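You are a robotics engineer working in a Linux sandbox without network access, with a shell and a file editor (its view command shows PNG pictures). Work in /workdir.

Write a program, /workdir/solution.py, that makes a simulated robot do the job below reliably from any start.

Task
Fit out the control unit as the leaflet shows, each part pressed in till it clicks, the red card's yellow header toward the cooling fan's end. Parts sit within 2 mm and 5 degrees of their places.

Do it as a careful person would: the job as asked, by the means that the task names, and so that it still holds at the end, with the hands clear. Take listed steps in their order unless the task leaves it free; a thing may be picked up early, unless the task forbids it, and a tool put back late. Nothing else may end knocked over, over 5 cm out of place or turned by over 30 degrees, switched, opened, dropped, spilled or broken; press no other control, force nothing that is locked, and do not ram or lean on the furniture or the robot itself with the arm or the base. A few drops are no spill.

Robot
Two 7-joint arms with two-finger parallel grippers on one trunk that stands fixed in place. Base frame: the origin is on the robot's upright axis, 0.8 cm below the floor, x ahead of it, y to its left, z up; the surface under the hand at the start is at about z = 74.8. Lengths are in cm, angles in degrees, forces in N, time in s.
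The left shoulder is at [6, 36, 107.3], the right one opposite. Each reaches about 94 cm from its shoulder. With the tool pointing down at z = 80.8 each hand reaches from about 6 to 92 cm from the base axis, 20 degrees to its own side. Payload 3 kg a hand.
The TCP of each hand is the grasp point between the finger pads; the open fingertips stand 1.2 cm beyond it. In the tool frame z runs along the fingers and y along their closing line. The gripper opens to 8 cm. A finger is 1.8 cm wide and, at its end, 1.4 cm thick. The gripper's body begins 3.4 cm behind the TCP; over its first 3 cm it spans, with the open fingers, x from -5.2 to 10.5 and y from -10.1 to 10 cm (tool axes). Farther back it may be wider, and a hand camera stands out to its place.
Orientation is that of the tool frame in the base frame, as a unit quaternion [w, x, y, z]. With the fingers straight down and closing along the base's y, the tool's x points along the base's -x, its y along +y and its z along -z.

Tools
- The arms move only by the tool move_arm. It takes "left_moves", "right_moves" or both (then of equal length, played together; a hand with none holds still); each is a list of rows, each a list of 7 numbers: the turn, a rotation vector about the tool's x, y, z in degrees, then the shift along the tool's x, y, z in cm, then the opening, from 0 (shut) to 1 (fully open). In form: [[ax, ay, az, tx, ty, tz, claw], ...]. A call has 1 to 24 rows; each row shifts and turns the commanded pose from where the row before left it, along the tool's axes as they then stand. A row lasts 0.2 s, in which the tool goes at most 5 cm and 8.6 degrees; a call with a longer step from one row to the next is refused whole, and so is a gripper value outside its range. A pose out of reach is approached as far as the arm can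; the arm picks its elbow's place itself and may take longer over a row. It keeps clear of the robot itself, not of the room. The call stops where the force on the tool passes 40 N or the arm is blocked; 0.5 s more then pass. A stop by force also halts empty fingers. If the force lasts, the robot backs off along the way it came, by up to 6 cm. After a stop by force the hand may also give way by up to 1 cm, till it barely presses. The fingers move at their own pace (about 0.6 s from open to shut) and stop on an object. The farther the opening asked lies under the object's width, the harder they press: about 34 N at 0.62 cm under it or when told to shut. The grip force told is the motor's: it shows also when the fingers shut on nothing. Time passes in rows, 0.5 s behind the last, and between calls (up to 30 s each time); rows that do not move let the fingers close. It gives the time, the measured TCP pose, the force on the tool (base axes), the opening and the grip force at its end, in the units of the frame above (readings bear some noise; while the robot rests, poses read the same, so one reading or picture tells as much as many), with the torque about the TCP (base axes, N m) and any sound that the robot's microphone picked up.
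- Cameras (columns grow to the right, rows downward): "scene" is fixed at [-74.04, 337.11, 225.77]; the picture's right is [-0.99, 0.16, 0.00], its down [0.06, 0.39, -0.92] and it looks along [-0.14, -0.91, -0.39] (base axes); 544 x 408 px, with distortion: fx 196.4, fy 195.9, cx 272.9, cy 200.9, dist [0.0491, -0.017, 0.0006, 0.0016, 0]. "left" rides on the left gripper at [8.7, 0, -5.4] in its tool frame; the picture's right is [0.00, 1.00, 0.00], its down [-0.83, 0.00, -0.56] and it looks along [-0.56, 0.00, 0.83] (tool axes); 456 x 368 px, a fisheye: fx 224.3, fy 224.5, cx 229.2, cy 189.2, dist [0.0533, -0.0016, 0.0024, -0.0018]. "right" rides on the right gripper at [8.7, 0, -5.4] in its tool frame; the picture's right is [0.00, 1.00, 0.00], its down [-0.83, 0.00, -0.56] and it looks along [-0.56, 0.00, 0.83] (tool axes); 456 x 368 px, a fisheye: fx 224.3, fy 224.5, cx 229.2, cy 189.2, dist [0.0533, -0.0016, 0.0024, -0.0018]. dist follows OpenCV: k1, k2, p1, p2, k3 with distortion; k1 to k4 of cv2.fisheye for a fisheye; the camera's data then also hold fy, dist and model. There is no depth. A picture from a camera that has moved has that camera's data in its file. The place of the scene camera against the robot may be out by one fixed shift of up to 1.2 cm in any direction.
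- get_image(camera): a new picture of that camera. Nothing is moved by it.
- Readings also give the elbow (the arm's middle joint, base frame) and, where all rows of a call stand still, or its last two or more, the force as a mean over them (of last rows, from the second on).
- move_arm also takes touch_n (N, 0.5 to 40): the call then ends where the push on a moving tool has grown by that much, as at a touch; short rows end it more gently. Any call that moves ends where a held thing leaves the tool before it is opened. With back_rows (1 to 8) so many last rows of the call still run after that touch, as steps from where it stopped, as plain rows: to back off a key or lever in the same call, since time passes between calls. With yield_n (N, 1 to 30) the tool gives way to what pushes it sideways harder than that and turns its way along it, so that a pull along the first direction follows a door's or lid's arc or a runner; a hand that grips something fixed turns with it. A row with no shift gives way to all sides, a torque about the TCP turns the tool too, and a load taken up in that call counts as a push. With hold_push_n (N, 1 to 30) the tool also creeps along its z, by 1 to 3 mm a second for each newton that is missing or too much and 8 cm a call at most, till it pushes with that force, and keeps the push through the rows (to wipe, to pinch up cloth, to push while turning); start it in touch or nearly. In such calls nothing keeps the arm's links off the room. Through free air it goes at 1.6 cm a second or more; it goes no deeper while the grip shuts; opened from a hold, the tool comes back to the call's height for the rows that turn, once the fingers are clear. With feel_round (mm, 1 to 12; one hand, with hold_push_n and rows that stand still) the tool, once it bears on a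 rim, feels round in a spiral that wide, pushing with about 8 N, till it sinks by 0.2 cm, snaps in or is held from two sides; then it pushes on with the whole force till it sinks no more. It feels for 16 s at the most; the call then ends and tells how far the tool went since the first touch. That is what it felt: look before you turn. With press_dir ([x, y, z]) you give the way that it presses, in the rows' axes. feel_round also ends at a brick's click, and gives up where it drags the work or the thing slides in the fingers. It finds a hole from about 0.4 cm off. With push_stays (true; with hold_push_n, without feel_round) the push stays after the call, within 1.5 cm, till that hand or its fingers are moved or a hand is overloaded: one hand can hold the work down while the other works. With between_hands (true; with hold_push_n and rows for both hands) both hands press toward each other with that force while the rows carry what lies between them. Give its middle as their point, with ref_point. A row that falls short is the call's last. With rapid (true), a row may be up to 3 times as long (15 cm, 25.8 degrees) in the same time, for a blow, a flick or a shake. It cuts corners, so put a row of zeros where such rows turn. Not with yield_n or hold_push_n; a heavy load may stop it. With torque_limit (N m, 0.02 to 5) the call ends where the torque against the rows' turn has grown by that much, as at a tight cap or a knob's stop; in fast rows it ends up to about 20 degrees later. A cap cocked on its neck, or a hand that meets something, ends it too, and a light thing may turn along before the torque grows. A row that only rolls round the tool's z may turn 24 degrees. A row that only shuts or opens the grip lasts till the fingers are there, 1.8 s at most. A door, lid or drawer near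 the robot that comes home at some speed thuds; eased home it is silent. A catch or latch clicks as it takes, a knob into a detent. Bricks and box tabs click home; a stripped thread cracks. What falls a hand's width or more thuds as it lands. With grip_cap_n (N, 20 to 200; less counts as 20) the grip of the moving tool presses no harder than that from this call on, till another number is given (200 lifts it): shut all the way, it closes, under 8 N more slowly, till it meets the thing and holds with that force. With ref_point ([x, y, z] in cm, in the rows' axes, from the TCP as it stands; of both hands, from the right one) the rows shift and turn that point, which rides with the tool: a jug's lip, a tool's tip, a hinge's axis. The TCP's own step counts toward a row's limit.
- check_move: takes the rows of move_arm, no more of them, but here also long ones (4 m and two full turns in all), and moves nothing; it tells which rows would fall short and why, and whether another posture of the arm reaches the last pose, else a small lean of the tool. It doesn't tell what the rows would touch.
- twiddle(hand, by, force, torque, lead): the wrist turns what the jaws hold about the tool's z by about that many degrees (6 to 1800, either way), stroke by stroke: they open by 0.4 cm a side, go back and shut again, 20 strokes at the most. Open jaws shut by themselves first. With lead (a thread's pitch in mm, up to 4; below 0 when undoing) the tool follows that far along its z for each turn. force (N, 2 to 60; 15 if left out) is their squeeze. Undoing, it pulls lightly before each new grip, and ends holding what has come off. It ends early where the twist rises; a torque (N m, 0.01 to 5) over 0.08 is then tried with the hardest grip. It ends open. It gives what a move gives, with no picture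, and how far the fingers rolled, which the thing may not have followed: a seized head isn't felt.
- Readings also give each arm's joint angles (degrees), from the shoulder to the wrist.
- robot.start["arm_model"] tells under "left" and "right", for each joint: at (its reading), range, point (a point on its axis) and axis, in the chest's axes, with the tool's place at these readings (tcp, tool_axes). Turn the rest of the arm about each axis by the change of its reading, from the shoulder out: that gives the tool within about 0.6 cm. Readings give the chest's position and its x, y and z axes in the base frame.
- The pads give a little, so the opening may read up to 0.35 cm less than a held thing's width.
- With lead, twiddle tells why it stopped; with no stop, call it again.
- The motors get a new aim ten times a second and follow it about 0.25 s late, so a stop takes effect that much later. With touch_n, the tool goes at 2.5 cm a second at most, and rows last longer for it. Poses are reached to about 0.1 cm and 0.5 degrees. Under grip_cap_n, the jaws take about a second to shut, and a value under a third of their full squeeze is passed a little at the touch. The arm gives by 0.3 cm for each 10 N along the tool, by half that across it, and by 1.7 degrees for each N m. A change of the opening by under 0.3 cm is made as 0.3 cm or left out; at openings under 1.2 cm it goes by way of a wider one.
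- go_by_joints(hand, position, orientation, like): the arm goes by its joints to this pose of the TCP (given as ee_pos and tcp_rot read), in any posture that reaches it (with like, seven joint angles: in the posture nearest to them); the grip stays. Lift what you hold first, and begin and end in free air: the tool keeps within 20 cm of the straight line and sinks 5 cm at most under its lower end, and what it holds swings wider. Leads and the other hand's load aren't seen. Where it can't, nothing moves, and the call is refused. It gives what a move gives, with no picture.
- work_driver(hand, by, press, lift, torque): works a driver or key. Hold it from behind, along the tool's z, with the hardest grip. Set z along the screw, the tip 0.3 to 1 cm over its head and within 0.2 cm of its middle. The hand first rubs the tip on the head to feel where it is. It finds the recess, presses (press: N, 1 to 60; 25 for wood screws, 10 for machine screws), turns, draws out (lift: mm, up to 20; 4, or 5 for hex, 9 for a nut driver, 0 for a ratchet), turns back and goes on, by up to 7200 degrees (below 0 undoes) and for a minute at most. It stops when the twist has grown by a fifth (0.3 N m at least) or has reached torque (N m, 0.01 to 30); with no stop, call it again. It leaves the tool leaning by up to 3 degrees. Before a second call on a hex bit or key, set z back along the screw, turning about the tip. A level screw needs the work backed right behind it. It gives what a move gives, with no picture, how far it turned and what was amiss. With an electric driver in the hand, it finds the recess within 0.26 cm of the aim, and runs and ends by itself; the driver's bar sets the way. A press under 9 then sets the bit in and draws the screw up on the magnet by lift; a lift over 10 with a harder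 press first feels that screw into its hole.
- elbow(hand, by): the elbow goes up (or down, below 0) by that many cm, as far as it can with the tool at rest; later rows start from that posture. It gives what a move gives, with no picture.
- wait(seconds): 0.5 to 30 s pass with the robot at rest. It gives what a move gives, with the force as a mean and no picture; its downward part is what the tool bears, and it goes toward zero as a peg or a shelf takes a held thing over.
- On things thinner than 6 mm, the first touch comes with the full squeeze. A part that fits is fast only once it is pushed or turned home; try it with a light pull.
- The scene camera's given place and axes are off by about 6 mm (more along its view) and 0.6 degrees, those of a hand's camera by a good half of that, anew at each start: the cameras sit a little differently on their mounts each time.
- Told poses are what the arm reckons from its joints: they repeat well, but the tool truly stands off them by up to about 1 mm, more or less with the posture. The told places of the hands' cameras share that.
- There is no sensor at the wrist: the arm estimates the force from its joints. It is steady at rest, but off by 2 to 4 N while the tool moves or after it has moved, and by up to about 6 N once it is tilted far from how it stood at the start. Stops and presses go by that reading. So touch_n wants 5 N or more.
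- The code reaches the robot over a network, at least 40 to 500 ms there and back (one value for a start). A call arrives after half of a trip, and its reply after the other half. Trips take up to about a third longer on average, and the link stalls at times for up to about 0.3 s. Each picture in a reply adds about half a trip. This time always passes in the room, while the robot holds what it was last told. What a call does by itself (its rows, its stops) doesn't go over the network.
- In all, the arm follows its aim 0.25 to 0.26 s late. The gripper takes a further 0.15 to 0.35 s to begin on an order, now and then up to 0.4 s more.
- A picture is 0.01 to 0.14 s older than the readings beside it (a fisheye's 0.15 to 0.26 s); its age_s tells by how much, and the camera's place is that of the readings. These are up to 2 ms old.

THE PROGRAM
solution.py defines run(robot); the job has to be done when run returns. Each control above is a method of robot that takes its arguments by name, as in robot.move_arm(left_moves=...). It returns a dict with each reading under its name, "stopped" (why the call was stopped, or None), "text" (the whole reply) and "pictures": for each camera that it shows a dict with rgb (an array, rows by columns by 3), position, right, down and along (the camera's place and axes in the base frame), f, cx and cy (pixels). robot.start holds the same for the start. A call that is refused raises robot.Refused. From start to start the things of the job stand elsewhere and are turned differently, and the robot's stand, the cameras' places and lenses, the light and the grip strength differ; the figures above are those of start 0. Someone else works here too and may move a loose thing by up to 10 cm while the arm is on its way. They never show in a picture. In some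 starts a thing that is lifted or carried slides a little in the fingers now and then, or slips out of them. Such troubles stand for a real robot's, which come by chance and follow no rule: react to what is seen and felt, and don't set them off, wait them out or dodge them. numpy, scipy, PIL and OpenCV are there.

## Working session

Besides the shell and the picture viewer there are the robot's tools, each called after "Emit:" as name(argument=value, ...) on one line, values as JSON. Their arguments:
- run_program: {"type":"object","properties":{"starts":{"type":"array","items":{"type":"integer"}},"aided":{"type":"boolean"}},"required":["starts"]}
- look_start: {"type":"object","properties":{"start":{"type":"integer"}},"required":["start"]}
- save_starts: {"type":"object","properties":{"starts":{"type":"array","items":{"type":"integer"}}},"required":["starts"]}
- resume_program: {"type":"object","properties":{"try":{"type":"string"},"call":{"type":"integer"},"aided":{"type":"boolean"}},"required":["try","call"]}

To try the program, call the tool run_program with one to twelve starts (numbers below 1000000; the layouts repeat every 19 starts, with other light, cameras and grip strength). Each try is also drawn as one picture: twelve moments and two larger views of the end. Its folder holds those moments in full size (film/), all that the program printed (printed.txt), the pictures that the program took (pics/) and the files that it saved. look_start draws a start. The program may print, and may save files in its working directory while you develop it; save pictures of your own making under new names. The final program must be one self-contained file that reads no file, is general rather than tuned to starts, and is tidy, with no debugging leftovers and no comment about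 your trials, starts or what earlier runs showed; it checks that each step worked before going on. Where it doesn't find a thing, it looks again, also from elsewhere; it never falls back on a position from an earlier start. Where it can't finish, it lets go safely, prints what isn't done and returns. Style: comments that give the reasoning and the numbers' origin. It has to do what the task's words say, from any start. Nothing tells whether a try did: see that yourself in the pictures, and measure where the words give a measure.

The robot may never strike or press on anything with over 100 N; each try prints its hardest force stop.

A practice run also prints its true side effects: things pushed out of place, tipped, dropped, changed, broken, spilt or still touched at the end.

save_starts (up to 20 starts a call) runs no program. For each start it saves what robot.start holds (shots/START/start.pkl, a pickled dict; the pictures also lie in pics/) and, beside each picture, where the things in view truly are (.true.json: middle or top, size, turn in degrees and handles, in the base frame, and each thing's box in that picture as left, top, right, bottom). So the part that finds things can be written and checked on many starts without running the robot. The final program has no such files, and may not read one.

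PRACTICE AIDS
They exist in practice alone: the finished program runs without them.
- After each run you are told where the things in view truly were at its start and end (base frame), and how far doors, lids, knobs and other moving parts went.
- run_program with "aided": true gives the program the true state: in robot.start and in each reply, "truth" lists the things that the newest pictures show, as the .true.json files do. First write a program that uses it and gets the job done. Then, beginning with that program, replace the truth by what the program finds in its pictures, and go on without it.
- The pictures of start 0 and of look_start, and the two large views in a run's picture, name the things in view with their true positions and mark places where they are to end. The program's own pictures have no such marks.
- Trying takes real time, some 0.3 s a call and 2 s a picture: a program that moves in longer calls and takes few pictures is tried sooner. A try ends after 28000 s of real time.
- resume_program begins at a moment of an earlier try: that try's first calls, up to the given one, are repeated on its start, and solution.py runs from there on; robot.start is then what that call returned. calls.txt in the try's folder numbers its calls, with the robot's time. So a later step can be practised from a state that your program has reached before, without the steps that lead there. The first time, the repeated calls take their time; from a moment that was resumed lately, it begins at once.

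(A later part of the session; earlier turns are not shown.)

```bash
cd /workdir && wc -l src/*.py && cat src/10_geometry.py src/20_kit.py
```

```text
  144 src/10_geometry.py
  109 src/20_kit.py
  205 src/30_arm.py
  108 src/40_view.py
  115 src/45_edges.py
   79 src/50_bench.py
  113 src/55_things.py
   41 src/57_marks.py
   71 src/60_scene.py
  108 src/70_travel.py
   10 src/75_look.py
 1103 total
"""Fit out the control unit as its leaflet shows.

The hand cameras find the board and are calibrated on it. Then each part, in
the leaflet's order, is looked at from close by, picked up, turned upright by
passing it from hand to hand (the hand is too bulky to tip by 90 degrees next
to the bench), lined up with its socket by sight and pressed in till it clicks.

Lengths are in cm, angles in degrees, forces in N; poses are 4 x 4 matrices.
"""
import itertools
from dataclasses import dataclass, replace
from functools import cached_property

import cv2
import numpy as np
from scipy.ndimage import gaussian_filter1d
from scipy.optimize import least_squares
from scipy.spatial.transform import Rotation


class Trouble(Exception):
    """A step did not work out; the caller may look again and repeat it."""


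# ------------------------------------------------------------------ geometry

X, Y, Z = np.eye(3)
CORNERS = np.array(list(itertools.product((-1.0, 1.0), repeat=3)))


def unit(v):
    v = np.asarray(v, float)
    return v / (np.linalg.norm(v, axis=-1, keepdims=True) + 1e-12)


def shift(*offset):
    T = np.eye(4)
    T[:3, 3] = np.ravel(offset)
    return T


def turn(rotation_vector):
    T = np.eye(4)
    T[:3, :3] = Rotation.from_rotvec(rotation_vector, degrees=True).as_matrix()
    return T


def frame(x, z, origin=(0, 0, 0)):
    """The pose with this z axis whose x axis lies as near to x as it can."""
    T = shift(origin)
    T[:3, 2] = unit(z)
    T[:3, 1] = unit(np.cross(z, x))
    T[:3, 0] = np.cross(T[:3, 1], T[:3, 2])
    return T


def nudge(step):
    """The pose for a shift (first three numbers) and a rotation vector."""
    return shift(step[:3]) @ turn(step[3:])


def inverse(T):
    return np.linalg.inv(T)


def place(T, points):
    return np.asarray(points, float) @ T[:3, :3].T + T[:3, 3]


def difference(A, B):
    """Shift and rotation vector that lead from pose A to pose B, in A's axes."""
    D = inverse(A) @ B
    return np.r_[D[:3, 3], Rotation.from_matrix(D[:3, :3]).as_rotvec(degrees=True)]


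def distance(A, B):
    """How far apart two poses are, in cm and in degrees."""
    return np.linalg.norm(difference(A, B).reshape(2, 3), axis=1)


class Boxes:
    """A set of oriented boxes: poses (..., n, 4, 4) and half sizes (n, 3)."""

    def __init__(self, poses=(), halves=()):
        self.halves = np.asarray(halves, float).reshape(-1, 3)
        self.poses = np.asarray(poses, float) if len(self.halves) else np.zeros((0, 4, 4))

    @classmethod
    def spanning(cls, ranges):
        """Boxes from rows of (x0, x1, y0, y1, z0, z1)."""
        r = np.asarray(ranges, float).reshape(-1, 3, 2)
        return cls([shift(c) for c in r.mean(2)], abs(r[..., 1] - r[..., 0]) / 2)

    def __getitem__(self, which):
        return Boxes(self.poses[which], self.halves[which])

    def __add__(self, other):
        return Boxes(np.concatenate([self.poses, other.poses], -3), np.vstack([self.halves, other.halves]))

    def at(self, T):
        """The boxes carried to a pose, or to each of a stack of poses."""
        return Boxes(np.asarray(T)[..., None, :, :] @ self.poses, self.halves)

    def grown(self, by):
        return Boxes(self.poses, self.halves + np.asarray(by, float).reshape(-1, 1))

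    def lowest(self):
        return (self.poses[..., 2, 3] - (abs(self.poses[..., 2, :3]) * self.halves).sum(-1)).min(-1)

    def hide(self, eye, points):
        """Which of the points lie behind or in a box, as seen from the eye."""
        R, centres = self.poses[:, :3, :3], self.poses[:, :3, 3]
        start = np.einsum("bi,bij->bj", eye - centres, R)[:, None]
        way = (points - eye) @ R
        way[abs(way) < 1e-9] = 1e-9
        a, b = (-self.halves[:, None] - start) / way, (self.halves[:, None] - start) / way
        enter, leave = np.minimum(a, b).max(2), np.maximum(a, b).min(2)
        return ((enter < leave) & (enter < 1) & (leave > 0)).any(0)

    def gap(self, other, enough=3.0):
        """The least distance to the other boxes for each pose of the stack (negative: overlap).

        The separating axis test gives a lower bound, which errs on the safe side.
        """
        A = self.poses.reshape(-1, len(self.halves), 4, 4)
        out = np.full(len(A), float(enough))
        # Pairs that are far apart even with a ball round our box need no closer test.
        local = np.einsum("nabi,bij->nabj", A[:, :, None, :3, 3] - other.poses[:, :3, 3], other.poses[:, :3, :3])
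        apart = np.linalg.norm(np.maximum(abs(local) - other.halves, 0), axis=-1)
        n, a, b = np.nonzero(apart - np.linalg.norm(self.halves, axis=1)[:, None] < enough)
        R = other.poses[b, :3, :3].transpose(0, 2, 1) @ A[n, a, :3, :3]
        t, M, hb, ha = local[n, a, b], abs(R), other.halves[b], self.halves[a]
        faces_b = abs(t) - hb - np.einsum("nij,nj->ni", M, ha)
        faces_a = abs(np.einsum("ni,nij->nj", t, R)) - ha - np.einsum("ni,nij->nj", hb, M)
        i, k = [1, 2, 0], [2, 0, 1]
        edges = (abs(t[:, k, None] * R[:, i] - t[:, i, None] * R[:, k])
                 - hb[:, i, None] * M[:, k] - hb[:, k, None] * M[:, i]
                 - ha[:, None, i] * M[:, :, k] - ha[:, None, k] * M[:, :, i])
        sine = np.sqrt(np.maximum(1 - R * R, 1e-12))
        edges = np.where(sine > 0.05, edges / sine, -np.inf).reshape(-1, 9)
        np.minimum.at(out, n, np.hstack([faces_a, faces_b, edges]).max(1))
        return out.reshape(self.poses.shape[:-3])


# ------------------------------------------------------------------- the kit
# The figures are the kit's proportions, measured in close hand camera pictures
# and given for a chassis 30 cm long. The whole kit shares one scale, which is
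# measured on the board at each run.
# Board frame: origin in the middle of the circuit board's top, x toward the
# fan's end, y toward the relays. Part frame: origin in the middle of the body,
# axes as the board's when the part is fitted.

BOARD_HEIGHT = 1.6  # the circuit board's top over the bench


@dataclass(frozen=True)
class Solid:
    """An upright block or cylinder of one colour."""
    colour: str
    middle: tuple
    size: tuple
    round: bool = False

    def vertices(self, scale):
        unit_shape = CORNERS
        if self.round:
            unit_shape = np.array([(np.cos(a), np.sin(a), z) for a in np.arange(20) * np.pi / 10 for z in (-1, 1)])
        return scale * (unit_shape * self.size / 2 + self.middle)


def boxes_of(solids, scale):
    return Boxes([shift(scale * np.array(s.middle)) for s in solids], [scale / 2 * np.array(s.size) for s in solids])


@dataclass(frozen=True)
class Kind:
    name: str
    colour: str
    size: tuple
    turns: int = 2       # in so many ways round its z axis does it fit
    extras: tuple = ()   # further solids on the body
    hold: float = 1.15   # how far the fingertips may reach down from its top and still clear the socket
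    ways: int = 0        # wire entries of a terminal block

    @property
    def solids(self):
        return (Solid(self.colour, (0, 0, 0), self.size, self.turns > 4),) + self.extras


RELAY, FUSE = (2.1, 2.8, 3.6), (1.2, 2.6, 2.6)
ORANGE_RELAY = Kind("orange relay", "orange", RELAY)
BLUE_RELAY = Kind("blue relay", "blue", RELAY)
ENCODER = Kind("encoder module", "white", (1.5, 4.2, 4.0))
FAN = Kind("cooling fan", "black", (4.0, 4.0, 1.6), 4, (Solid("white", (0, 0, 0.8), (1.25, 1.25, 0.02), True),), 0.85)
YELLOW_FUSE = Kind("yellow fuse", "yellow", FUSE)
RED_FUSE = Kind("red fuse", "red", FUSE)
BLUE_FUSE = Kind("blue fuse", "blue", FUSE)
PILLAR = Kind("board pillar", "white", (1.2, 1.2, 2.4), 12, (Solid("white", (0, 0, 1.53), (0.45, 0.45, 0.66), True),))
# The card's "body" is its shield can, by which it is held.
CARD = Kind("logic card", "white", (2.8, 2.8, 1.2), 1,
            (Solid("red", (0, 0, -0.73), (11.0, 5.2, 0.26)), Solid("yellow", (3.0, 0, -0.15), (0.9, 4.0, 0.9))), 0.95)
BLOCKS = {n: Kind(f"{n}-way terminal block", "green", (0.762 * n + 0.2, 1.5, 2.4), ways=n) for n in (2, 3, 4, 5)}
KINDS = (ORANGE_RELAY, BLUE_RELAY, ENCODER, FAN, YELLOW_FUSE, RED_FUSE, BLUE_FUSE, PILLAR, CARD, *BLOCKS.values())


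@dataclass(frozen=True)
class Seat:
    kind: Kind
    x: float
    y: float
    floor: float  # height of the body's underside when the part is home
    entry: float  # how much higher it stands when it bears on the rim, stud or pins


STUDS = ((1, 1.5), (10, 1.5), (1, -1.9), (10, -1.9))
# Steps 2 to 8 of the leaflet (step 1 is the bare board). The print beside each
# socket agrees: 24 V is orange, 220 V blue; 20 A is yellow, 10 A red, 15 A blue.
STEPS = (
    (Seat(ORANGE_RELAY, -12, 6.2, 0.2, 0.8), Seat(BLUE_RELAY, -7.5, 6.2, 0.2, 0.8), Seat(ORANGE_RELAY, -3, 6.2, 0.2, 0.8)),
    (Seat(ENCODER, 2, 6.2, 0.2, 0.8),),
    (Seat(FAN, 10, 6.0, 2.0, 0.5),),
    (Seat(YELLOW_FUSE, -12.5, 0, 0.2, 0.8), Seat(RED_FUSE, -9, 0, 0.2, 0.8), Seat(BLUE_FUSE, -5.5, 0, 0.2, 0.8)),
    tuple(Seat(PILLAR, x, y, 0.0, 0.7) for x, y in STUDS),
    (Seat(CARD, 5.5, -0.2, 2.66, 0.7),),
    tuple(Seat(BLOCKS[n], x, -6.8, 0.2, 0.8) for n, x in ((3, -11), (5, -4), (2, 3), (4, 10))),
)
SEATS = sum(STEPS, ())


def socket_of(seat):
    """A socket is its part's outline plus a wall and some play on each side; the fan's is the heat sink."""
    wall, height = (0.37, 2.43) if seat.kind is FAN else (0.375, 0.99) if seat.kind.ways else (0.325, 0.93)
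    size = (seat.kind.size[0] + 2 * wall, seat.kind.size[1] + 2 * wall, height)
    return Solid("header" if seat.kind.ways else "socket", (seat.x, seat.y, height / 2), size)


SOCKETS = tuple(socket_of(seat) for seat in SEATS if seat.kind not in (PILLAR, CARD))
CAPACITORS = tuple(Solid("white", (5.5, y, 0.6), (0.9, 0.9, 1.2), True) for y in (4.6, 7.2))
CHASSIS = Solid("white", (0, 0, -BOARD_HEIGHT / 2), (30, 19, BOARD_HEIGHT))
CIRCUIT_BOARD = Solid("circuit board", (0, 0, -0.04), (29, 18, 0))
# What shows clearly of the board: the black sockets whole, of the green ones the bright rim, and its own edge.
LANDMARKS = (CIRCUIT_BOARD, *(s if s.colour == "socket" else Solid(s.colour, (*s.middle[:2], s.size[2]), (*s.size[:2], 0))
                              for s in SOCKETS))


def seated_pose(seat, scale):
    return shift(scale * np.array([seat.x, seat.y, seat.floor + seat.kind.size[2] / 2]))


def symmetries(kind):
    return [turn(Z * 360 * i / kind.turns) for i in range(kind.turns)]
```

```bash
cd /workdir && cat src/30_arm.py src/40_view.py
```

```text
# ------------------------------------------------------------------ the arms

FINGERTIP = 1.2    # beyond the TCP
PAD = 0.9          # half a finger's width
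CAMERA = frame(Y, (-0.5627, 0, 0.8266), (8.7, 0, -5.4))  # in the tool frame, as the robot's data sheet gives it
TOOL_DOWN = frame(-X, -Z)
PARKED = (32, 54, 104)  # where an idle hand waits: high up and off to its own side
# Elbow up and wrist unbent: the middle of the arms' room to move.
RELAXED = np.array([0, 0, 0, 120, 0, 60, -45.0])


def hand_boxes(opening):
    """The hand in its tool frame: the data sheet's extents, split up as the other hand's camera shows them."""
    half = opening / 2
    fingers = [(-w, w, side * (half + inner), side * (half + outer), z0, z1) for side in (-1, 1)
               for w, inner, outer, z0, z1 in ((PAD, 0, 1.4, -0.5, FINGERTIP), (1.0, 0.7, 2.0, -1.4, -0.5),
                                               (1.1, 1.1, 2.7, -3.4, -1.4))]
    return Boxes.spanning(fingers + [
        (-2.3, 2.3, -10.1, 10.1, -5.5, -3.4), (-3.2, 3.2, -10.1, 10.1, -11, -5.5),  # body
        (-5.3, -2.5, -2.2, 2.2, -9, -4.2), (3.0, 11.0, -1.6, 1.6, -9.5, -4.6),      # box on its back, camera
        (-5.5, 5.5, -5.5, 5.5, -28, -11)])                                          # wrist


def padded_hand(opening):
    """The hand with a margin: small at the fingers, which have to come close to things."""
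    return hand_boxes(opening).grown([0.04] * 6 + [0.35] * 5)


class Kinematics:
    """One arm's forward and inverse kinematics, for stacks of postures."""

    def __init__(self, start, side):
        model = start["arm_model"][side]
        chest = frame(start["chest axes"][0], start["chest axes"][2], start["chest position"])
        self.zero = np.array(model["at"], float)
        self.low, self.high = np.array(model["range"], float).T
        self.points = place(chest, model["point"])
        self.axes = unit(model["axis"]) @ chest[:3, :3].T
        self.tool = chest @ frame(model["tool_axes"][0], model["tool_axes"][2], model["tcp"])
        self.cross = np.array([np.cross(np.eye(3), axis) for axis in self.axes])

    def forward(self, joints):
        """Tool poses, and a point on and the direction of each joint's axis."""
        angles = np.radians(np.atleast_2d(joints) - self.zero)[..., None, None]
        T = np.tile(np.eye(4), (len(angles), 1, 1))
        points, axes = [], []
        for j, K in enumerate(self.cross):
            points.append(T[:, :3, :3] @ self.points[j] + T[:, :3, 3])
            axes.append(T[:, :3, :3] @ self.axes[j])
            T[:, :3, :3] = T[:, :3, :3] @ (np.eye(3) + np.sin(angles[:, j]) * K + (1 - np.cos(angles[:, j])) * K @ K)
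            T[:, :3, 3] = points[-1] - T[:, :3, :3] @ self.points[j]
        return T @ self.tool, np.stack(points, 1), np.stack(axes, 1)

    def follow(self, poses, joints, relax=False, rounds=30):
        """Damped least squares from these postures to the poses; gives postures and whether they get there."""
        joints = np.array(np.broadcast_to(joints, (len(poses), 7)), float)
        lever = 30.0  # cm that weigh as much as a radian
        for i in range(rounds):
            T, points, axes = self.forward(joints)
            error = np.hstack([(poses[:, :3, 3] - T[:, :3, 3]) / lever,
                               Rotation.from_matrix(poses[:, :3, :3] @ T[:, :3, :3].transpose(0, 2, 1)).as_rotvec()])
            J = np.concatenate([np.cross(axes, T[:, None, :3, 3] - points) / lever, axes], 2)
            drift = np.zeros_like(joints)
            if relax and i < rounds - 12:
                drift = np.radians(0.15 * (RELAXED - joints) * [1, 1, 1, 1, 1, 1, 0]
                                   + 0.6 * (np.clip(joints, self.low + 25, self.high - 25) - joints))
            missing = error - np.einsum("nji,nj->ni", J, drift)
            step = drift + (J @ np.linalg.solve(J.transpose(0, 2, 1) @ J + 1e-3 * np.eye(6), missing[..., None]))[..., 0]
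            step /= np.maximum(1, 2 * abs(step).max(1, keepdims=True))
            joints = np.clip(joints + np.degrees(step), self.low + 2, self.high - 2)
        return joints, np.linalg.norm(error, axis=1) * lever < 0.05

    def strain(self, joints):
        """A cost for postures near a joint's stop, a stretched elbow or an elbow swung far aside."""
        room = np.minimum(joints - self.low, self.high - joints)
        return (np.maximum(1 - room / 20, 0).sum(-1) * 2 + np.maximum(1 - (joints[..., 3] - 35) / 25, 0) * 2
                + np.maximum(abs(joints[..., 2]) - 40, 0) / 20)

    def solve(self, poses):
        """The easiest posture for each pose and its strain, which is infinite where there is none."""
        seeds = RELAXED + np.outer((-110, 0, 110), np.eye(7)[6])
        joints, reached = self.follow(np.repeat(poses, 3, 0), np.tile(seeds, (len(poses), 1)), True, 45)
        # The elbow is straight at about 27 degrees; the arm needs a few degrees of room at every joint.
        reached &= (joints[:, 3] > 38) & (np.minimum(joints - self.low, self.high - joints).min(1) > 5)
        strain = np.where(reached, self.strain(joints), np.inf).reshape(-1, 3)
        best = strain.argmin(1)
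        return joints.reshape(-1, 3, 7)[np.arange(len(poses)), best], strain.min(1)


class Arm:
    """One arm with its gripper and camera. All calls to the robot go through here."""

    def __init__(self, link, side):
        self.link, self.side = link, side
        self.sign = 1 if side == "left" else -1
        self.kinematics = Kinematics(link.robot.start, side)
        self.claw = 1.0
        self.aim = self.pose           # the commanded pose, from which rows count
        self.told_mount = inverse(self.pose) @ told_pose(link.robot.start["pictures"][side])
        self.mount = np.zeros(6)       # the camera's true place against its told one
        self.palette = None
        self.load = None               # the Thing in the fingers, its pose in the tool frame

    def reading(self, name):
        return self.link.reply[f"{self.side}_{name}"]

    @property
    def pose(self):
        w, x, y, z = self.reading("tcp_rot")
        T = shift(self.reading("ee_pos"))
        T[:3, :3] = Rotation.from_quat([x, y, z, w]).as_matrix()
        return T

    @property
    def joints(self):
        return np.array(self.reading("joint angles"), float)

    @property
    def opening(self):
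        return self.reading("opening")

    def boxes(self):
        """The hand with what it holds, in the tool frame."""
        hand = padded_hand(max(self.opening, 8 * self.claw))
        return hand + self.load.boxes.at(self.load.pose) if self.load else hand

    def rows(self, start, goal, step=4.8, count=1):
        """Rows for a straight move; a row may go 5 cm and 8.6 degrees."""
        way = difference(start, goal)
        count = int(max(count, np.ceil(np.linalg.norm(way[:3]) / step), np.ceil(np.linalg.norm(way[3:]) / 8.3)))
        return [[float(v) for v in (*way[3:] / count, *way[:3] @ turn(way[3:] * i / count)[:3, :3] / count, self.claw)]
                for i in range(count)]

    def arrive(self, goal):
        """Note the new commanded pose; after a stop it lies where the tool got to."""
        off = distance(goal, self.pose)
        exact = not self.link.reply["stopped"] and off[0] < 0.3 and off[1] < 1.2
        self.aim = goal if exact else self.pose
        return not self.link.reply["stopped"] and off[0] < 0.5 and off[1] < 2.5

    def trace(self, poses, step=4.8, **options):
        """Move in straight lines through these poses; tells whether the tool got to the last."""
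        rows = [row for a, b in zip([self.aim, *poses], poses) for row in self.rows(a, b, step)]
        for i in range(0, len(rows), 24):
            if self.link.call("move_arm", **{self.side + "_moves": rows[i:i + 24]}, **options)["stopped"]:
                break
        return self.arrive(poses[-1])

    def move(self, goal, step=4.8, **options):
        return self.trace([goal], step, **options)

    def stay(self, rows=1, **options):
        """Rows that stand still: for the fingers to move or the tool to press."""
        self.link.call("move_arm", **{self.side + "_moves": [[0.0] * 6 + [self.claw]] * rows}, **options)
        self.arrive(self.pose if options else self.aim)

    def grip(self, opening):
        claw = float(np.clip(opening / 8, 0, 1))
        if claw != self.claw:
            self.claw = claw
            self.stay()

    def swing(self, goal, joints):
        """Go by the joints to this pose and posture; tells whether the tool got there."""
        x, y, z, w = Rotation.from_matrix(goal[:3, :3]).as_quat().tolist()
        try:
            self.link.call("go_by_joints", hand=self.side, position=goal[:3, 3].tolist(), orientation=[w, x, y, z],
                           like=joints.tolist())
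        except self.link.robot.Refused:
            return False
        return self.arrive(goal)

    def look(self):
        return View(self.link.robot.get_image(camera=self.side)["pictures"][self.side], self)


class Link:
    """Keeps the robot's latest readings and counts the clicks it has heard."""

    def __init__(self, robot):
        self.robot, self.reply, self.clicks = robot, robot.start, 0

    def call(self, control, **arguments):
        self.reply = getattr(self.robot, control)(**arguments)
        sound = str(self.reply.get("heard") or "")
        self.clicks += "snap" in sound or "click" in sound
        return self.reply


def move_together(goals):
    """Move both arms at once in straight lines; goals maps each arm to its pose."""
    count = max(len(arm.rows(arm.aim, goal)) for arm, goal in goals.items())
    rows = {arm.side + "_moves": arm.rows(arm.aim, goal, count=count) for arm, goal in goals.items()}
    link = next(iter(goals)).link
    for i in range(0, count, 24):
        if link.call("move_arm", **{name: r[i:i + 24] for name, r in rows.items()})["stopped"]:
            break
    return all([arm.arrive(goal) for arm, goal in goals.items()])


def tool_for_camera(eye, tilt, heading):
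    """The tool pose that puts the camera at the eye, looking so far off the vertical toward this heading."""
    return shift(eye) @ turn(Z * heading) @ turn(-Y * tilt) @ frame(Y, -Z) @ inverse(CAMERA)


# ------------------------------------------------------------------ pictures

# Weights of red, green and blue for the board's own edges: black sockets and bright green
# ones against the dark green board, and that against its pale chassis.
BOARD_CONTRASTS = {"socket": (2, -4, 0), "header": (0, 3, 0), "circuit board": (-1.5, 0, 0)}


def told_pose(picture):
    return frame(picture["right"], picture["along"], picture["position"])


class View:
    """A hand camera's picture with its fisheye model."""

    def __init__(self, picture, arm):
        self.arm, self.opening = arm, arm.opening
        self.rgb = np.asarray(picture["rgb"], np.float32)
        self.told = told_pose(picture)
        self.tool = self.told @ inverse(arm.told_mount)
        self.focal = np.array([picture["f"], picture["fy"]])
        self.centre = np.array([picture["cx"], picture["cy"]])
        self.lens = np.r_[1, picture["dist"]][::-1]
        self.known = {}

    @property
    def pose(self):
        return self.told @ nudge(self.arm.mount)

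    @property
    def eye(self):
        return self.pose[:3, 3]

    def pixels(self, points, pose=None):
        pose = self.pose if pose is None else pose
        q = (points - pose[:3, 3]) @ pose[:3, :3]
        r = np.hypot(q[..., 0], q[..., 1]) + 1e-9
        angle = np.arctan2(r, q[..., 2])
        return q[..., :2] * (angle * np.polyval(self.lens, angle ** 2) / r)[..., None] * self.focal + self.centre

    def on_level(self, pixels, height):
        """The points at this height that the pixels show."""
        m = (pixels - self.centre) / self.focal
        r = np.linalg.norm(m, axis=-1, keepdims=True) + 1e-9
        angle = r
        for _ in range(6):
            angle = r / np.polyval(self.lens, angle ** 2)
        rays = np.concatenate([m / r * np.sin(angle), np.cos(angle)], -1) @ self.pose[:3, :3].T
        return self.eye + rays * (height - self.eye[2]) / np.minimum(rays[..., 2:], -0.02)

    def framed(self, pixels, margin=5):
        """Which pixels lie in the picture and in the lens's circle, whose radius is about 1.1 focal lengths."""
        inside = (pixels >= margin) & (pixels < np.array(self.rgb.shape[1::-1]) - margin)
        return inside.all(-1) & (np.linalg.norm(pixels - self.centre, axis=-1) < 1.08 * self.focal[0] - margin)

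    def sees(self, points, blockers=Boxes()):
        """Which points are in the picture and not behind the hand or the blockers."""
        front = hand_boxes(self.opening)[:8].grown(0.12).at(self.tool)  # the rest of the hand lies behind the camera
        return self.framed(self.pixels(points)) & ~(front + blockers).hide(self.eye, points)

    def sample(self, image, pixels):
        grid = pixels.astype(np.float32).reshape(len(pixels), -1, 2)
        values = cv2.remap(image, grid[..., 0], grid[..., 1], cv2.INTER_LINEAR, borderMode=cv2.BORDER_REPLICATE)
        return values.reshape(pixels.shape[:-1] + image.shape[2:])



    @cached_property
    def tints(self):
        """Brightness, warmth (red over blue) and greenness, relative to the bench near by.

        The bench is the one large thing of even colour, so this takes out the camera's cast and the light.
        """
        def split(relative):
            light = relative.mean(2)
            red, green, blue = np.moveaxis(relative / (light[..., None] + 0.08), 2, 0)
            return light, red - blue, green - (red + blue) / 2

        smooth = cv2.GaussianBlur(self.rgb, (0, 0), 0.7)
        small = cv2.resize(smooth, None, fx=0.25, fy=0.25, interpolation=cv2.INTER_AREA)
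        light, warmth, greenness = split(small / self.arm.palette)
        weight = ((abs(warmth) < 0.11) & (abs(greenness) < 0.06) & (light > 0.6) & (light < 1.6)).astype(np.float32)
        bench = ((cv2.GaussianBlur(small * weight[..., None], (0, 0), 4) + 0.01 * self.arm.palette)
                 / (cv2.GaussianBlur(weight, (0, 0), 4)[..., None] + 0.01))
        return split(smooth / cv2.resize(bench, self.rgb.shape[1::-1]))

    def likeness(self, colour):
        """A picture that is higher by about 1 on things of this colour than on what lies round them."""
        if colour not in self.known:
            self.known[colour] = self.work_out(colour).astype(np.float32)
        return self.known[colour]

    def work_out(self, colour):
        if colour in BOARD_CONTRASTS:
            return self.rgb / self.arm.palette @ BOARD_CONTRASTS[colour]
        if colour in ("pale", "dark"):
            return np.log(self.rgb.mean(2) + 15) * (1 if colour == "pale" else -1)
        light, warmth, greenness = self.tints
        if colour == "bench":
            return 1 - np.maximum(np.hypot(warmth / 0.25, greenness / 0.16), abs(np.log(light + 0.01)) / 1.3)
        if colour == "white":  # the bench is bluish, so white has a warmth of 0.28
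            cream = np.clip(warmth, -0.1, 0.3) - np.maximum(warmth - 0.45, 0)
            shade = 0.6 * np.clip(light - 1, 0, 0.4) + 2 * np.minimum(light - 0.55, 0)
            return np.maximum(3.2 * cream + shade - 2 * np.maximum(abs(greenness) - 0.05, 0), -0.3)
        if colour == "black":
            return np.clip((0.77 - light) / 0.4 - 5 * np.maximum(np.hypot(warmth - 0.13, 2 * greenness) - 0.25, 0), 0, 1.1)
        if colour == "green":
            return np.clip(greenness / 0.42 - np.maximum(warmth - 0.3, 0), -0.3, 1.1)
        return np.clip(warmth / (-0.5 if colour == "blue" else 1.1), -0.2, 1.1)
```

```bash
cd /workdir && cat src/45_edges.py src/50_bench.py
```

```text
# -------------------------------------------------- fitting outlines to edges

@dataclass
class Edges:
    """Points of a model's outline (its frame, scale 1), and the picture's edges found for them."""
    view: View
    points: np.ndarray
    pixels: np.ndarray
    normals: np.ndarray
    sought: int

    def misses(self, pose, scale, camera=None):
        return ((self.view.pixels(place(pose, scale * self.points), camera) - self.pixels) * self.normals).sum(1)


def outline(view, solid, pose, scale):
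    """Points about 3 pixels apart on a solid's outline as the camera sees it, and a step along it at each."""
    vertices = solid.vertices(1.0)
    rays = place(pose, scale * vertices) - view.eye
    ring = vertices[cv2.convexHull(np.float32(rays[:, :2] / np.maximum(-rays[:, 2:], 0.1)), returnPoints=False)[:, 0]]
    spacing = 3 * np.linalg.norm(rays, axis=1).mean() / view.focal[0]
    points, steps = [], []
    for a, b in zip(ring, np.roll(ring, -1, 0)):
        length = np.linalg.norm(b - a)
        count = int(np.clip(length / spacing, 1, 30))
        keep_off = min(0.12 / (length + 1e-6), 0.5)  # the corners are rounded
        points.append(a + (b - a) * (keep_off + (1 - 2 * keep_off) * (np.arange(count)[:, None] + 0.5) / count))
        steps.append(np.tile(0.02 * unit(b - a), (count, 1)))
    return np.vstack(points), np.vstack(steps)


def visible_outlines(view, solids, pose, scale, blockers):
    """For each solid: its colour, its outline's visible points, their pixels and the outward normals there."""
    own = boxes_of(solids, scale).at(pose)
    for i, solid in enumerate(solids):
        points, steps = outline(view, solid, pose, scale)
        inward = 0.02 * unit(solid.middle - points)
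        world = place(pose, scale * np.array([points, points + steps, points + inward]))
        # The model's other solids hide a point only if they are well in front of it.
        seen = (view.sees(world[0], blockers)
                & ~own[np.arange(len(solids)) != i].hide(view.eye, world[0] + 0.3 * unit(view.eye - world[0])))
        if seen.any():
            pixels, along, inside = view.pixels(world[:, seen])
            normals = unit(along - pixels)[:, ::-1] * (1, -1)
            yield solid.colour, points[seen], pixels, normals * np.sign(((pixels - inside) * normals).sum(1))[:, None]


def find_edges(view, solids, pose, scale, reach, blockers):
    """Look across the outline, so many pixels to each side, for where the solid's colour ends."""
    offsets = np.arange(-reach - 2, reach + 2.1, 0.5)
    found, sought = [(np.zeros((0, 3)), np.zeros((0, 2)), np.zeros((0, 2)))], 0
    for colour, points, pixels, normals in visible_outlines(view, solids, pose, scale, blockers):
        across = pixels[:, None] + offsets[:, None] * normals[:, None]
        beside = normals[:, None, ::-1] * (1, -1)
        profile = np.mean([view.sample(view.likeness(colour), across + k * beside) for k in (-1, 0, 1)], 0)
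        fall = -2 * gaussian_filter1d(profile, 1.3, axis=1, order=1)  # per pixel
        left, middle, right = fall[:, :-2], fall[:, 1:-1], fall[:, 2:]
        peaks = middle * (middle >= left) * (middle > right) * (abs(offsets[1:-1]) <= reach)
        rows, best = np.arange(len(points)), (peaks * np.exp(-0.5 * (offsets[1:-1] / (1.2 * reach)) ** 2)).argmax(1)
        a, b, c = left[rows, best], middle[rows, best], right[rows, best]
        offset = offsets[1 + best] + 0.25 * (a - c) / np.minimum(a - 2 * b + c, -1e-6)
        strong = peaks[rows, best] > 0.05  # a full step, blurred over 3 pixels, gives 0.3
        found.append((points[strong], (pixels + offset[:, None] * normals)[strong], normals[strong]))
        sought += len(points)
    return Edges(view, *map(np.vstack, zip(*found)), sought)


def agreement(edges, pose, scale):
    """The share of the visible outline that has an edge within a pixel."""
    return sum((abs(e.misses(pose, scale)) < 1).sum() for e in edges) / max(sum(e.sought for e in edges), 20)


def fit_pose(views, solids, scale, pose, leeway, reaches, blockers=Boxes()):
    """Move a model till its outline lies on the pictures' edges; gives the pose and the agreement.

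    The leeway holds six directions of shift and turn in the model's frame, each as long as it is uncertain.
    """
    start, x = pose, np.zeros(len(leeway))
    for reach in reaches:
        edges = [find_edges(view, solids, pose, scale, reach, blockers) for view in views]

        def misses(x):
            return np.concatenate([e.misses(start @ nudge(x @ leeway), scale) for e in edges] + [x / 2])

        x = least_squares(misses, x, loss="cauchy", f_scale=reach / 3, max_nfev=12).x
        pose = start @ nudge(x @ leeway)
    return pose, agreement(edges, pose, scale)


def calibrate(views, pose, scale, reaches):
    """Fit the board's pose and scale and both cameras' mounts to pictures of the board."""
    arms = list(dict.fromkeys(view.arm for view in views))
    doubt = np.array([0.25, 0.25, 0.5, 0.4, 0.4, 0.4])  # of a mount, from the data sheet
    for reach in reaches:
        edges = [find_edges(view, LANDMARKS, pose, scale, reach, Boxes()) for view in views]

        def unpack(x):
            return pose @ nudge([*x[:3], 0, 0, x[3]]), x[4], dict(zip(arms, x[5:].reshape(-1, 6)))

        def misses(x):
            board, size, mounts = unpack(x)
            mounted = {arm: nudge(mount) for arm, mount in mounts.items()}
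            return np.concatenate([e.misses(board, size, e.view.told @ mounted[e.view.arm]) for e in edges]
                                  + [np.tile(mount / doubt / 4, 40) for mount in mounts.values()])

        x = np.concatenate([[0, 0, 0, 0, scale], *(arm.mount for arm in arms)])
        pose, scale, mounts = unpack(least_squares(misses, x, loss="cauchy", f_scale=reach / 3, x_scale="jac", max_nfev=10).x)
        for arm in arms:
            arm.mount = mounts[arm]
    return pose, scale, min(agreement([e for e in edges if e.view.arm is arm], pose, scale) for arm in arms)


def level_leeway(pose, slide, rise=0.03, tip=0.3, spin=6):
    """The leeway of a thing that lies on something level, in its own frame."""
    return np.diag([slide, slide, rise, tip, tip, spin]) @ np.kron(np.eye(2), pose[:3, :3])
# ---------------------------------------------------------- the bench, coarse

BENCH_GUESS = 74.3  # the data sheet's height, good to about a centimetre; the board gives the true one
CELL = 0.5
GRID = np.stack(np.meshgrid(np.arange(15, 125, CELL), np.arange(-90, 90, CELL), indexing="ij"), -1)


def grid_at(height):
    return np.dstack([GRID, np.full(GRID.shape[:2], height)])


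def learn_palette(arm, views):
    """The bench's colour in this camera: the commonest colour in front of the robot."""
    points = grid_at(BENCH_GUESS)[60:130:2, 90:270:2].reshape(-1, 3)
    colours = np.vstack([v.sample(v.rgb, v.pixels(points[v.sees(points)])) for v in views if v.arm is arm])
    colour = np.median(colours, 0)
    for tolerance in (0.15, 0.08, 0.05):
        relative = colours / colour
        even = np.ptp(relative, axis=1) < tolerance * relative.mean(1)
        colour = np.median(colours[even], 0)
    arm.palette = colour.astype(np.float32)


def map_of(views, colour, height):
    """How many pictures show this colour at each grid point, and how many show the point at all."""
    points = grid_at(height).reshape(-1, 3)
    hits, looks = np.zeros((2, len(points)))
    for view in views:
        near = np.flatnonzero(np.linalg.norm(points - view.eye, axis=1) < 62)
        for chunk in np.array_split(near[view.sees(points[near])], 4):
            looks[chunk] += 1
            hits[chunk] += view.sample(view.likeness(colour), view.pixels(points[chunk])) > 0.5
    return hits.reshape(GRID.shape[:2]), looks.reshape(GRID.shape[:2])


def disc(diameter):
    return cv2.getStructuringElement(cv2.MORPH_ELLIPSE, (int(diameter) // 2 * 2 + 1,) * 2)


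def patches(mask, least):
    """The cells of each patch of a grid mask that is at least so wide, largest first; small holes don't count."""
    mask = cv2.medianBlur(mask.astype(np.uint8), 5)
    count, labels = cv2.connectedComponents(cv2.morphologyEx(mask, cv2.MORPH_OPEN, disc(least / CELL)))
    return sorted((GRID[labels == i] for i in range(1, count)), key=len, reverse=True)


def rectangle_round(points, height):
    """The smallest rectangle round the points: its pose, with x along the long side, and its size."""
    centre, size, angle = cv2.minAreaRect(np.float32(points))
    return shift(*centre, height) @ turn(Z * (angle + 90 * (size[1] > size[0]))), sorted(size, reverse=True)


def spot_board(views, height):
    """The board's rough pose and scale: a greenish rectangle on the bench with all its black sockets on one side."""
    points = grid_at(height)
    bench, looks = map_of(views, "bench", height)
    green, black = (map_of(views, colour, height)[0] > 0.3 * looks for colour in ("green", "black"))
    for cells in patches(bench < 0.5 * looks, 9):  # the opening takes off parts that lie close by
        pose, size = rectangle_round(cells, height)
        scales = np.divide(size, CHASSIS.size[:2])
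        local = place(inverse(pose), points)
        inside = (abs(local[..., :2]) < np.divide(size, 2) - 1.5).all(-1)
        if abs(scales - 1).max() < 0.22 and green[inside].mean() > 0.1:
            return pose @ turn(Z * 180 * (local[inside & black, 1].sum() < 0)), scales[0]
    raise Trouble("the board is not in sight")


def leaflet_box(cells, height):
    """The leaflet's stand, from the patch that it hides: it rises from the patch's front edge and leans back."""
    def front_length(pose):
        depth = cells @ pose[:2, 0]
        return (depth < np.percentile(depth, 0.5) + 1.5).sum()

    facing = max((turn(Z * angle) for angle in range(-45, 46)), key=front_length)
    depth, across = (cells @ facing[:2, :2]).T
    front = np.percentile(depth, 0.5) - CELL
    across = across[depth < front + 5]
    # It is 30 cm long and leans by 34 degrees; 30 degrees keep on the safe side.
    return Boxes.spanning([(0, 15, across.min() - 1, across.max() + 1, -10, 32)]).at(facing @ shift(front, 0, height) @ turn(Y * 30))
```

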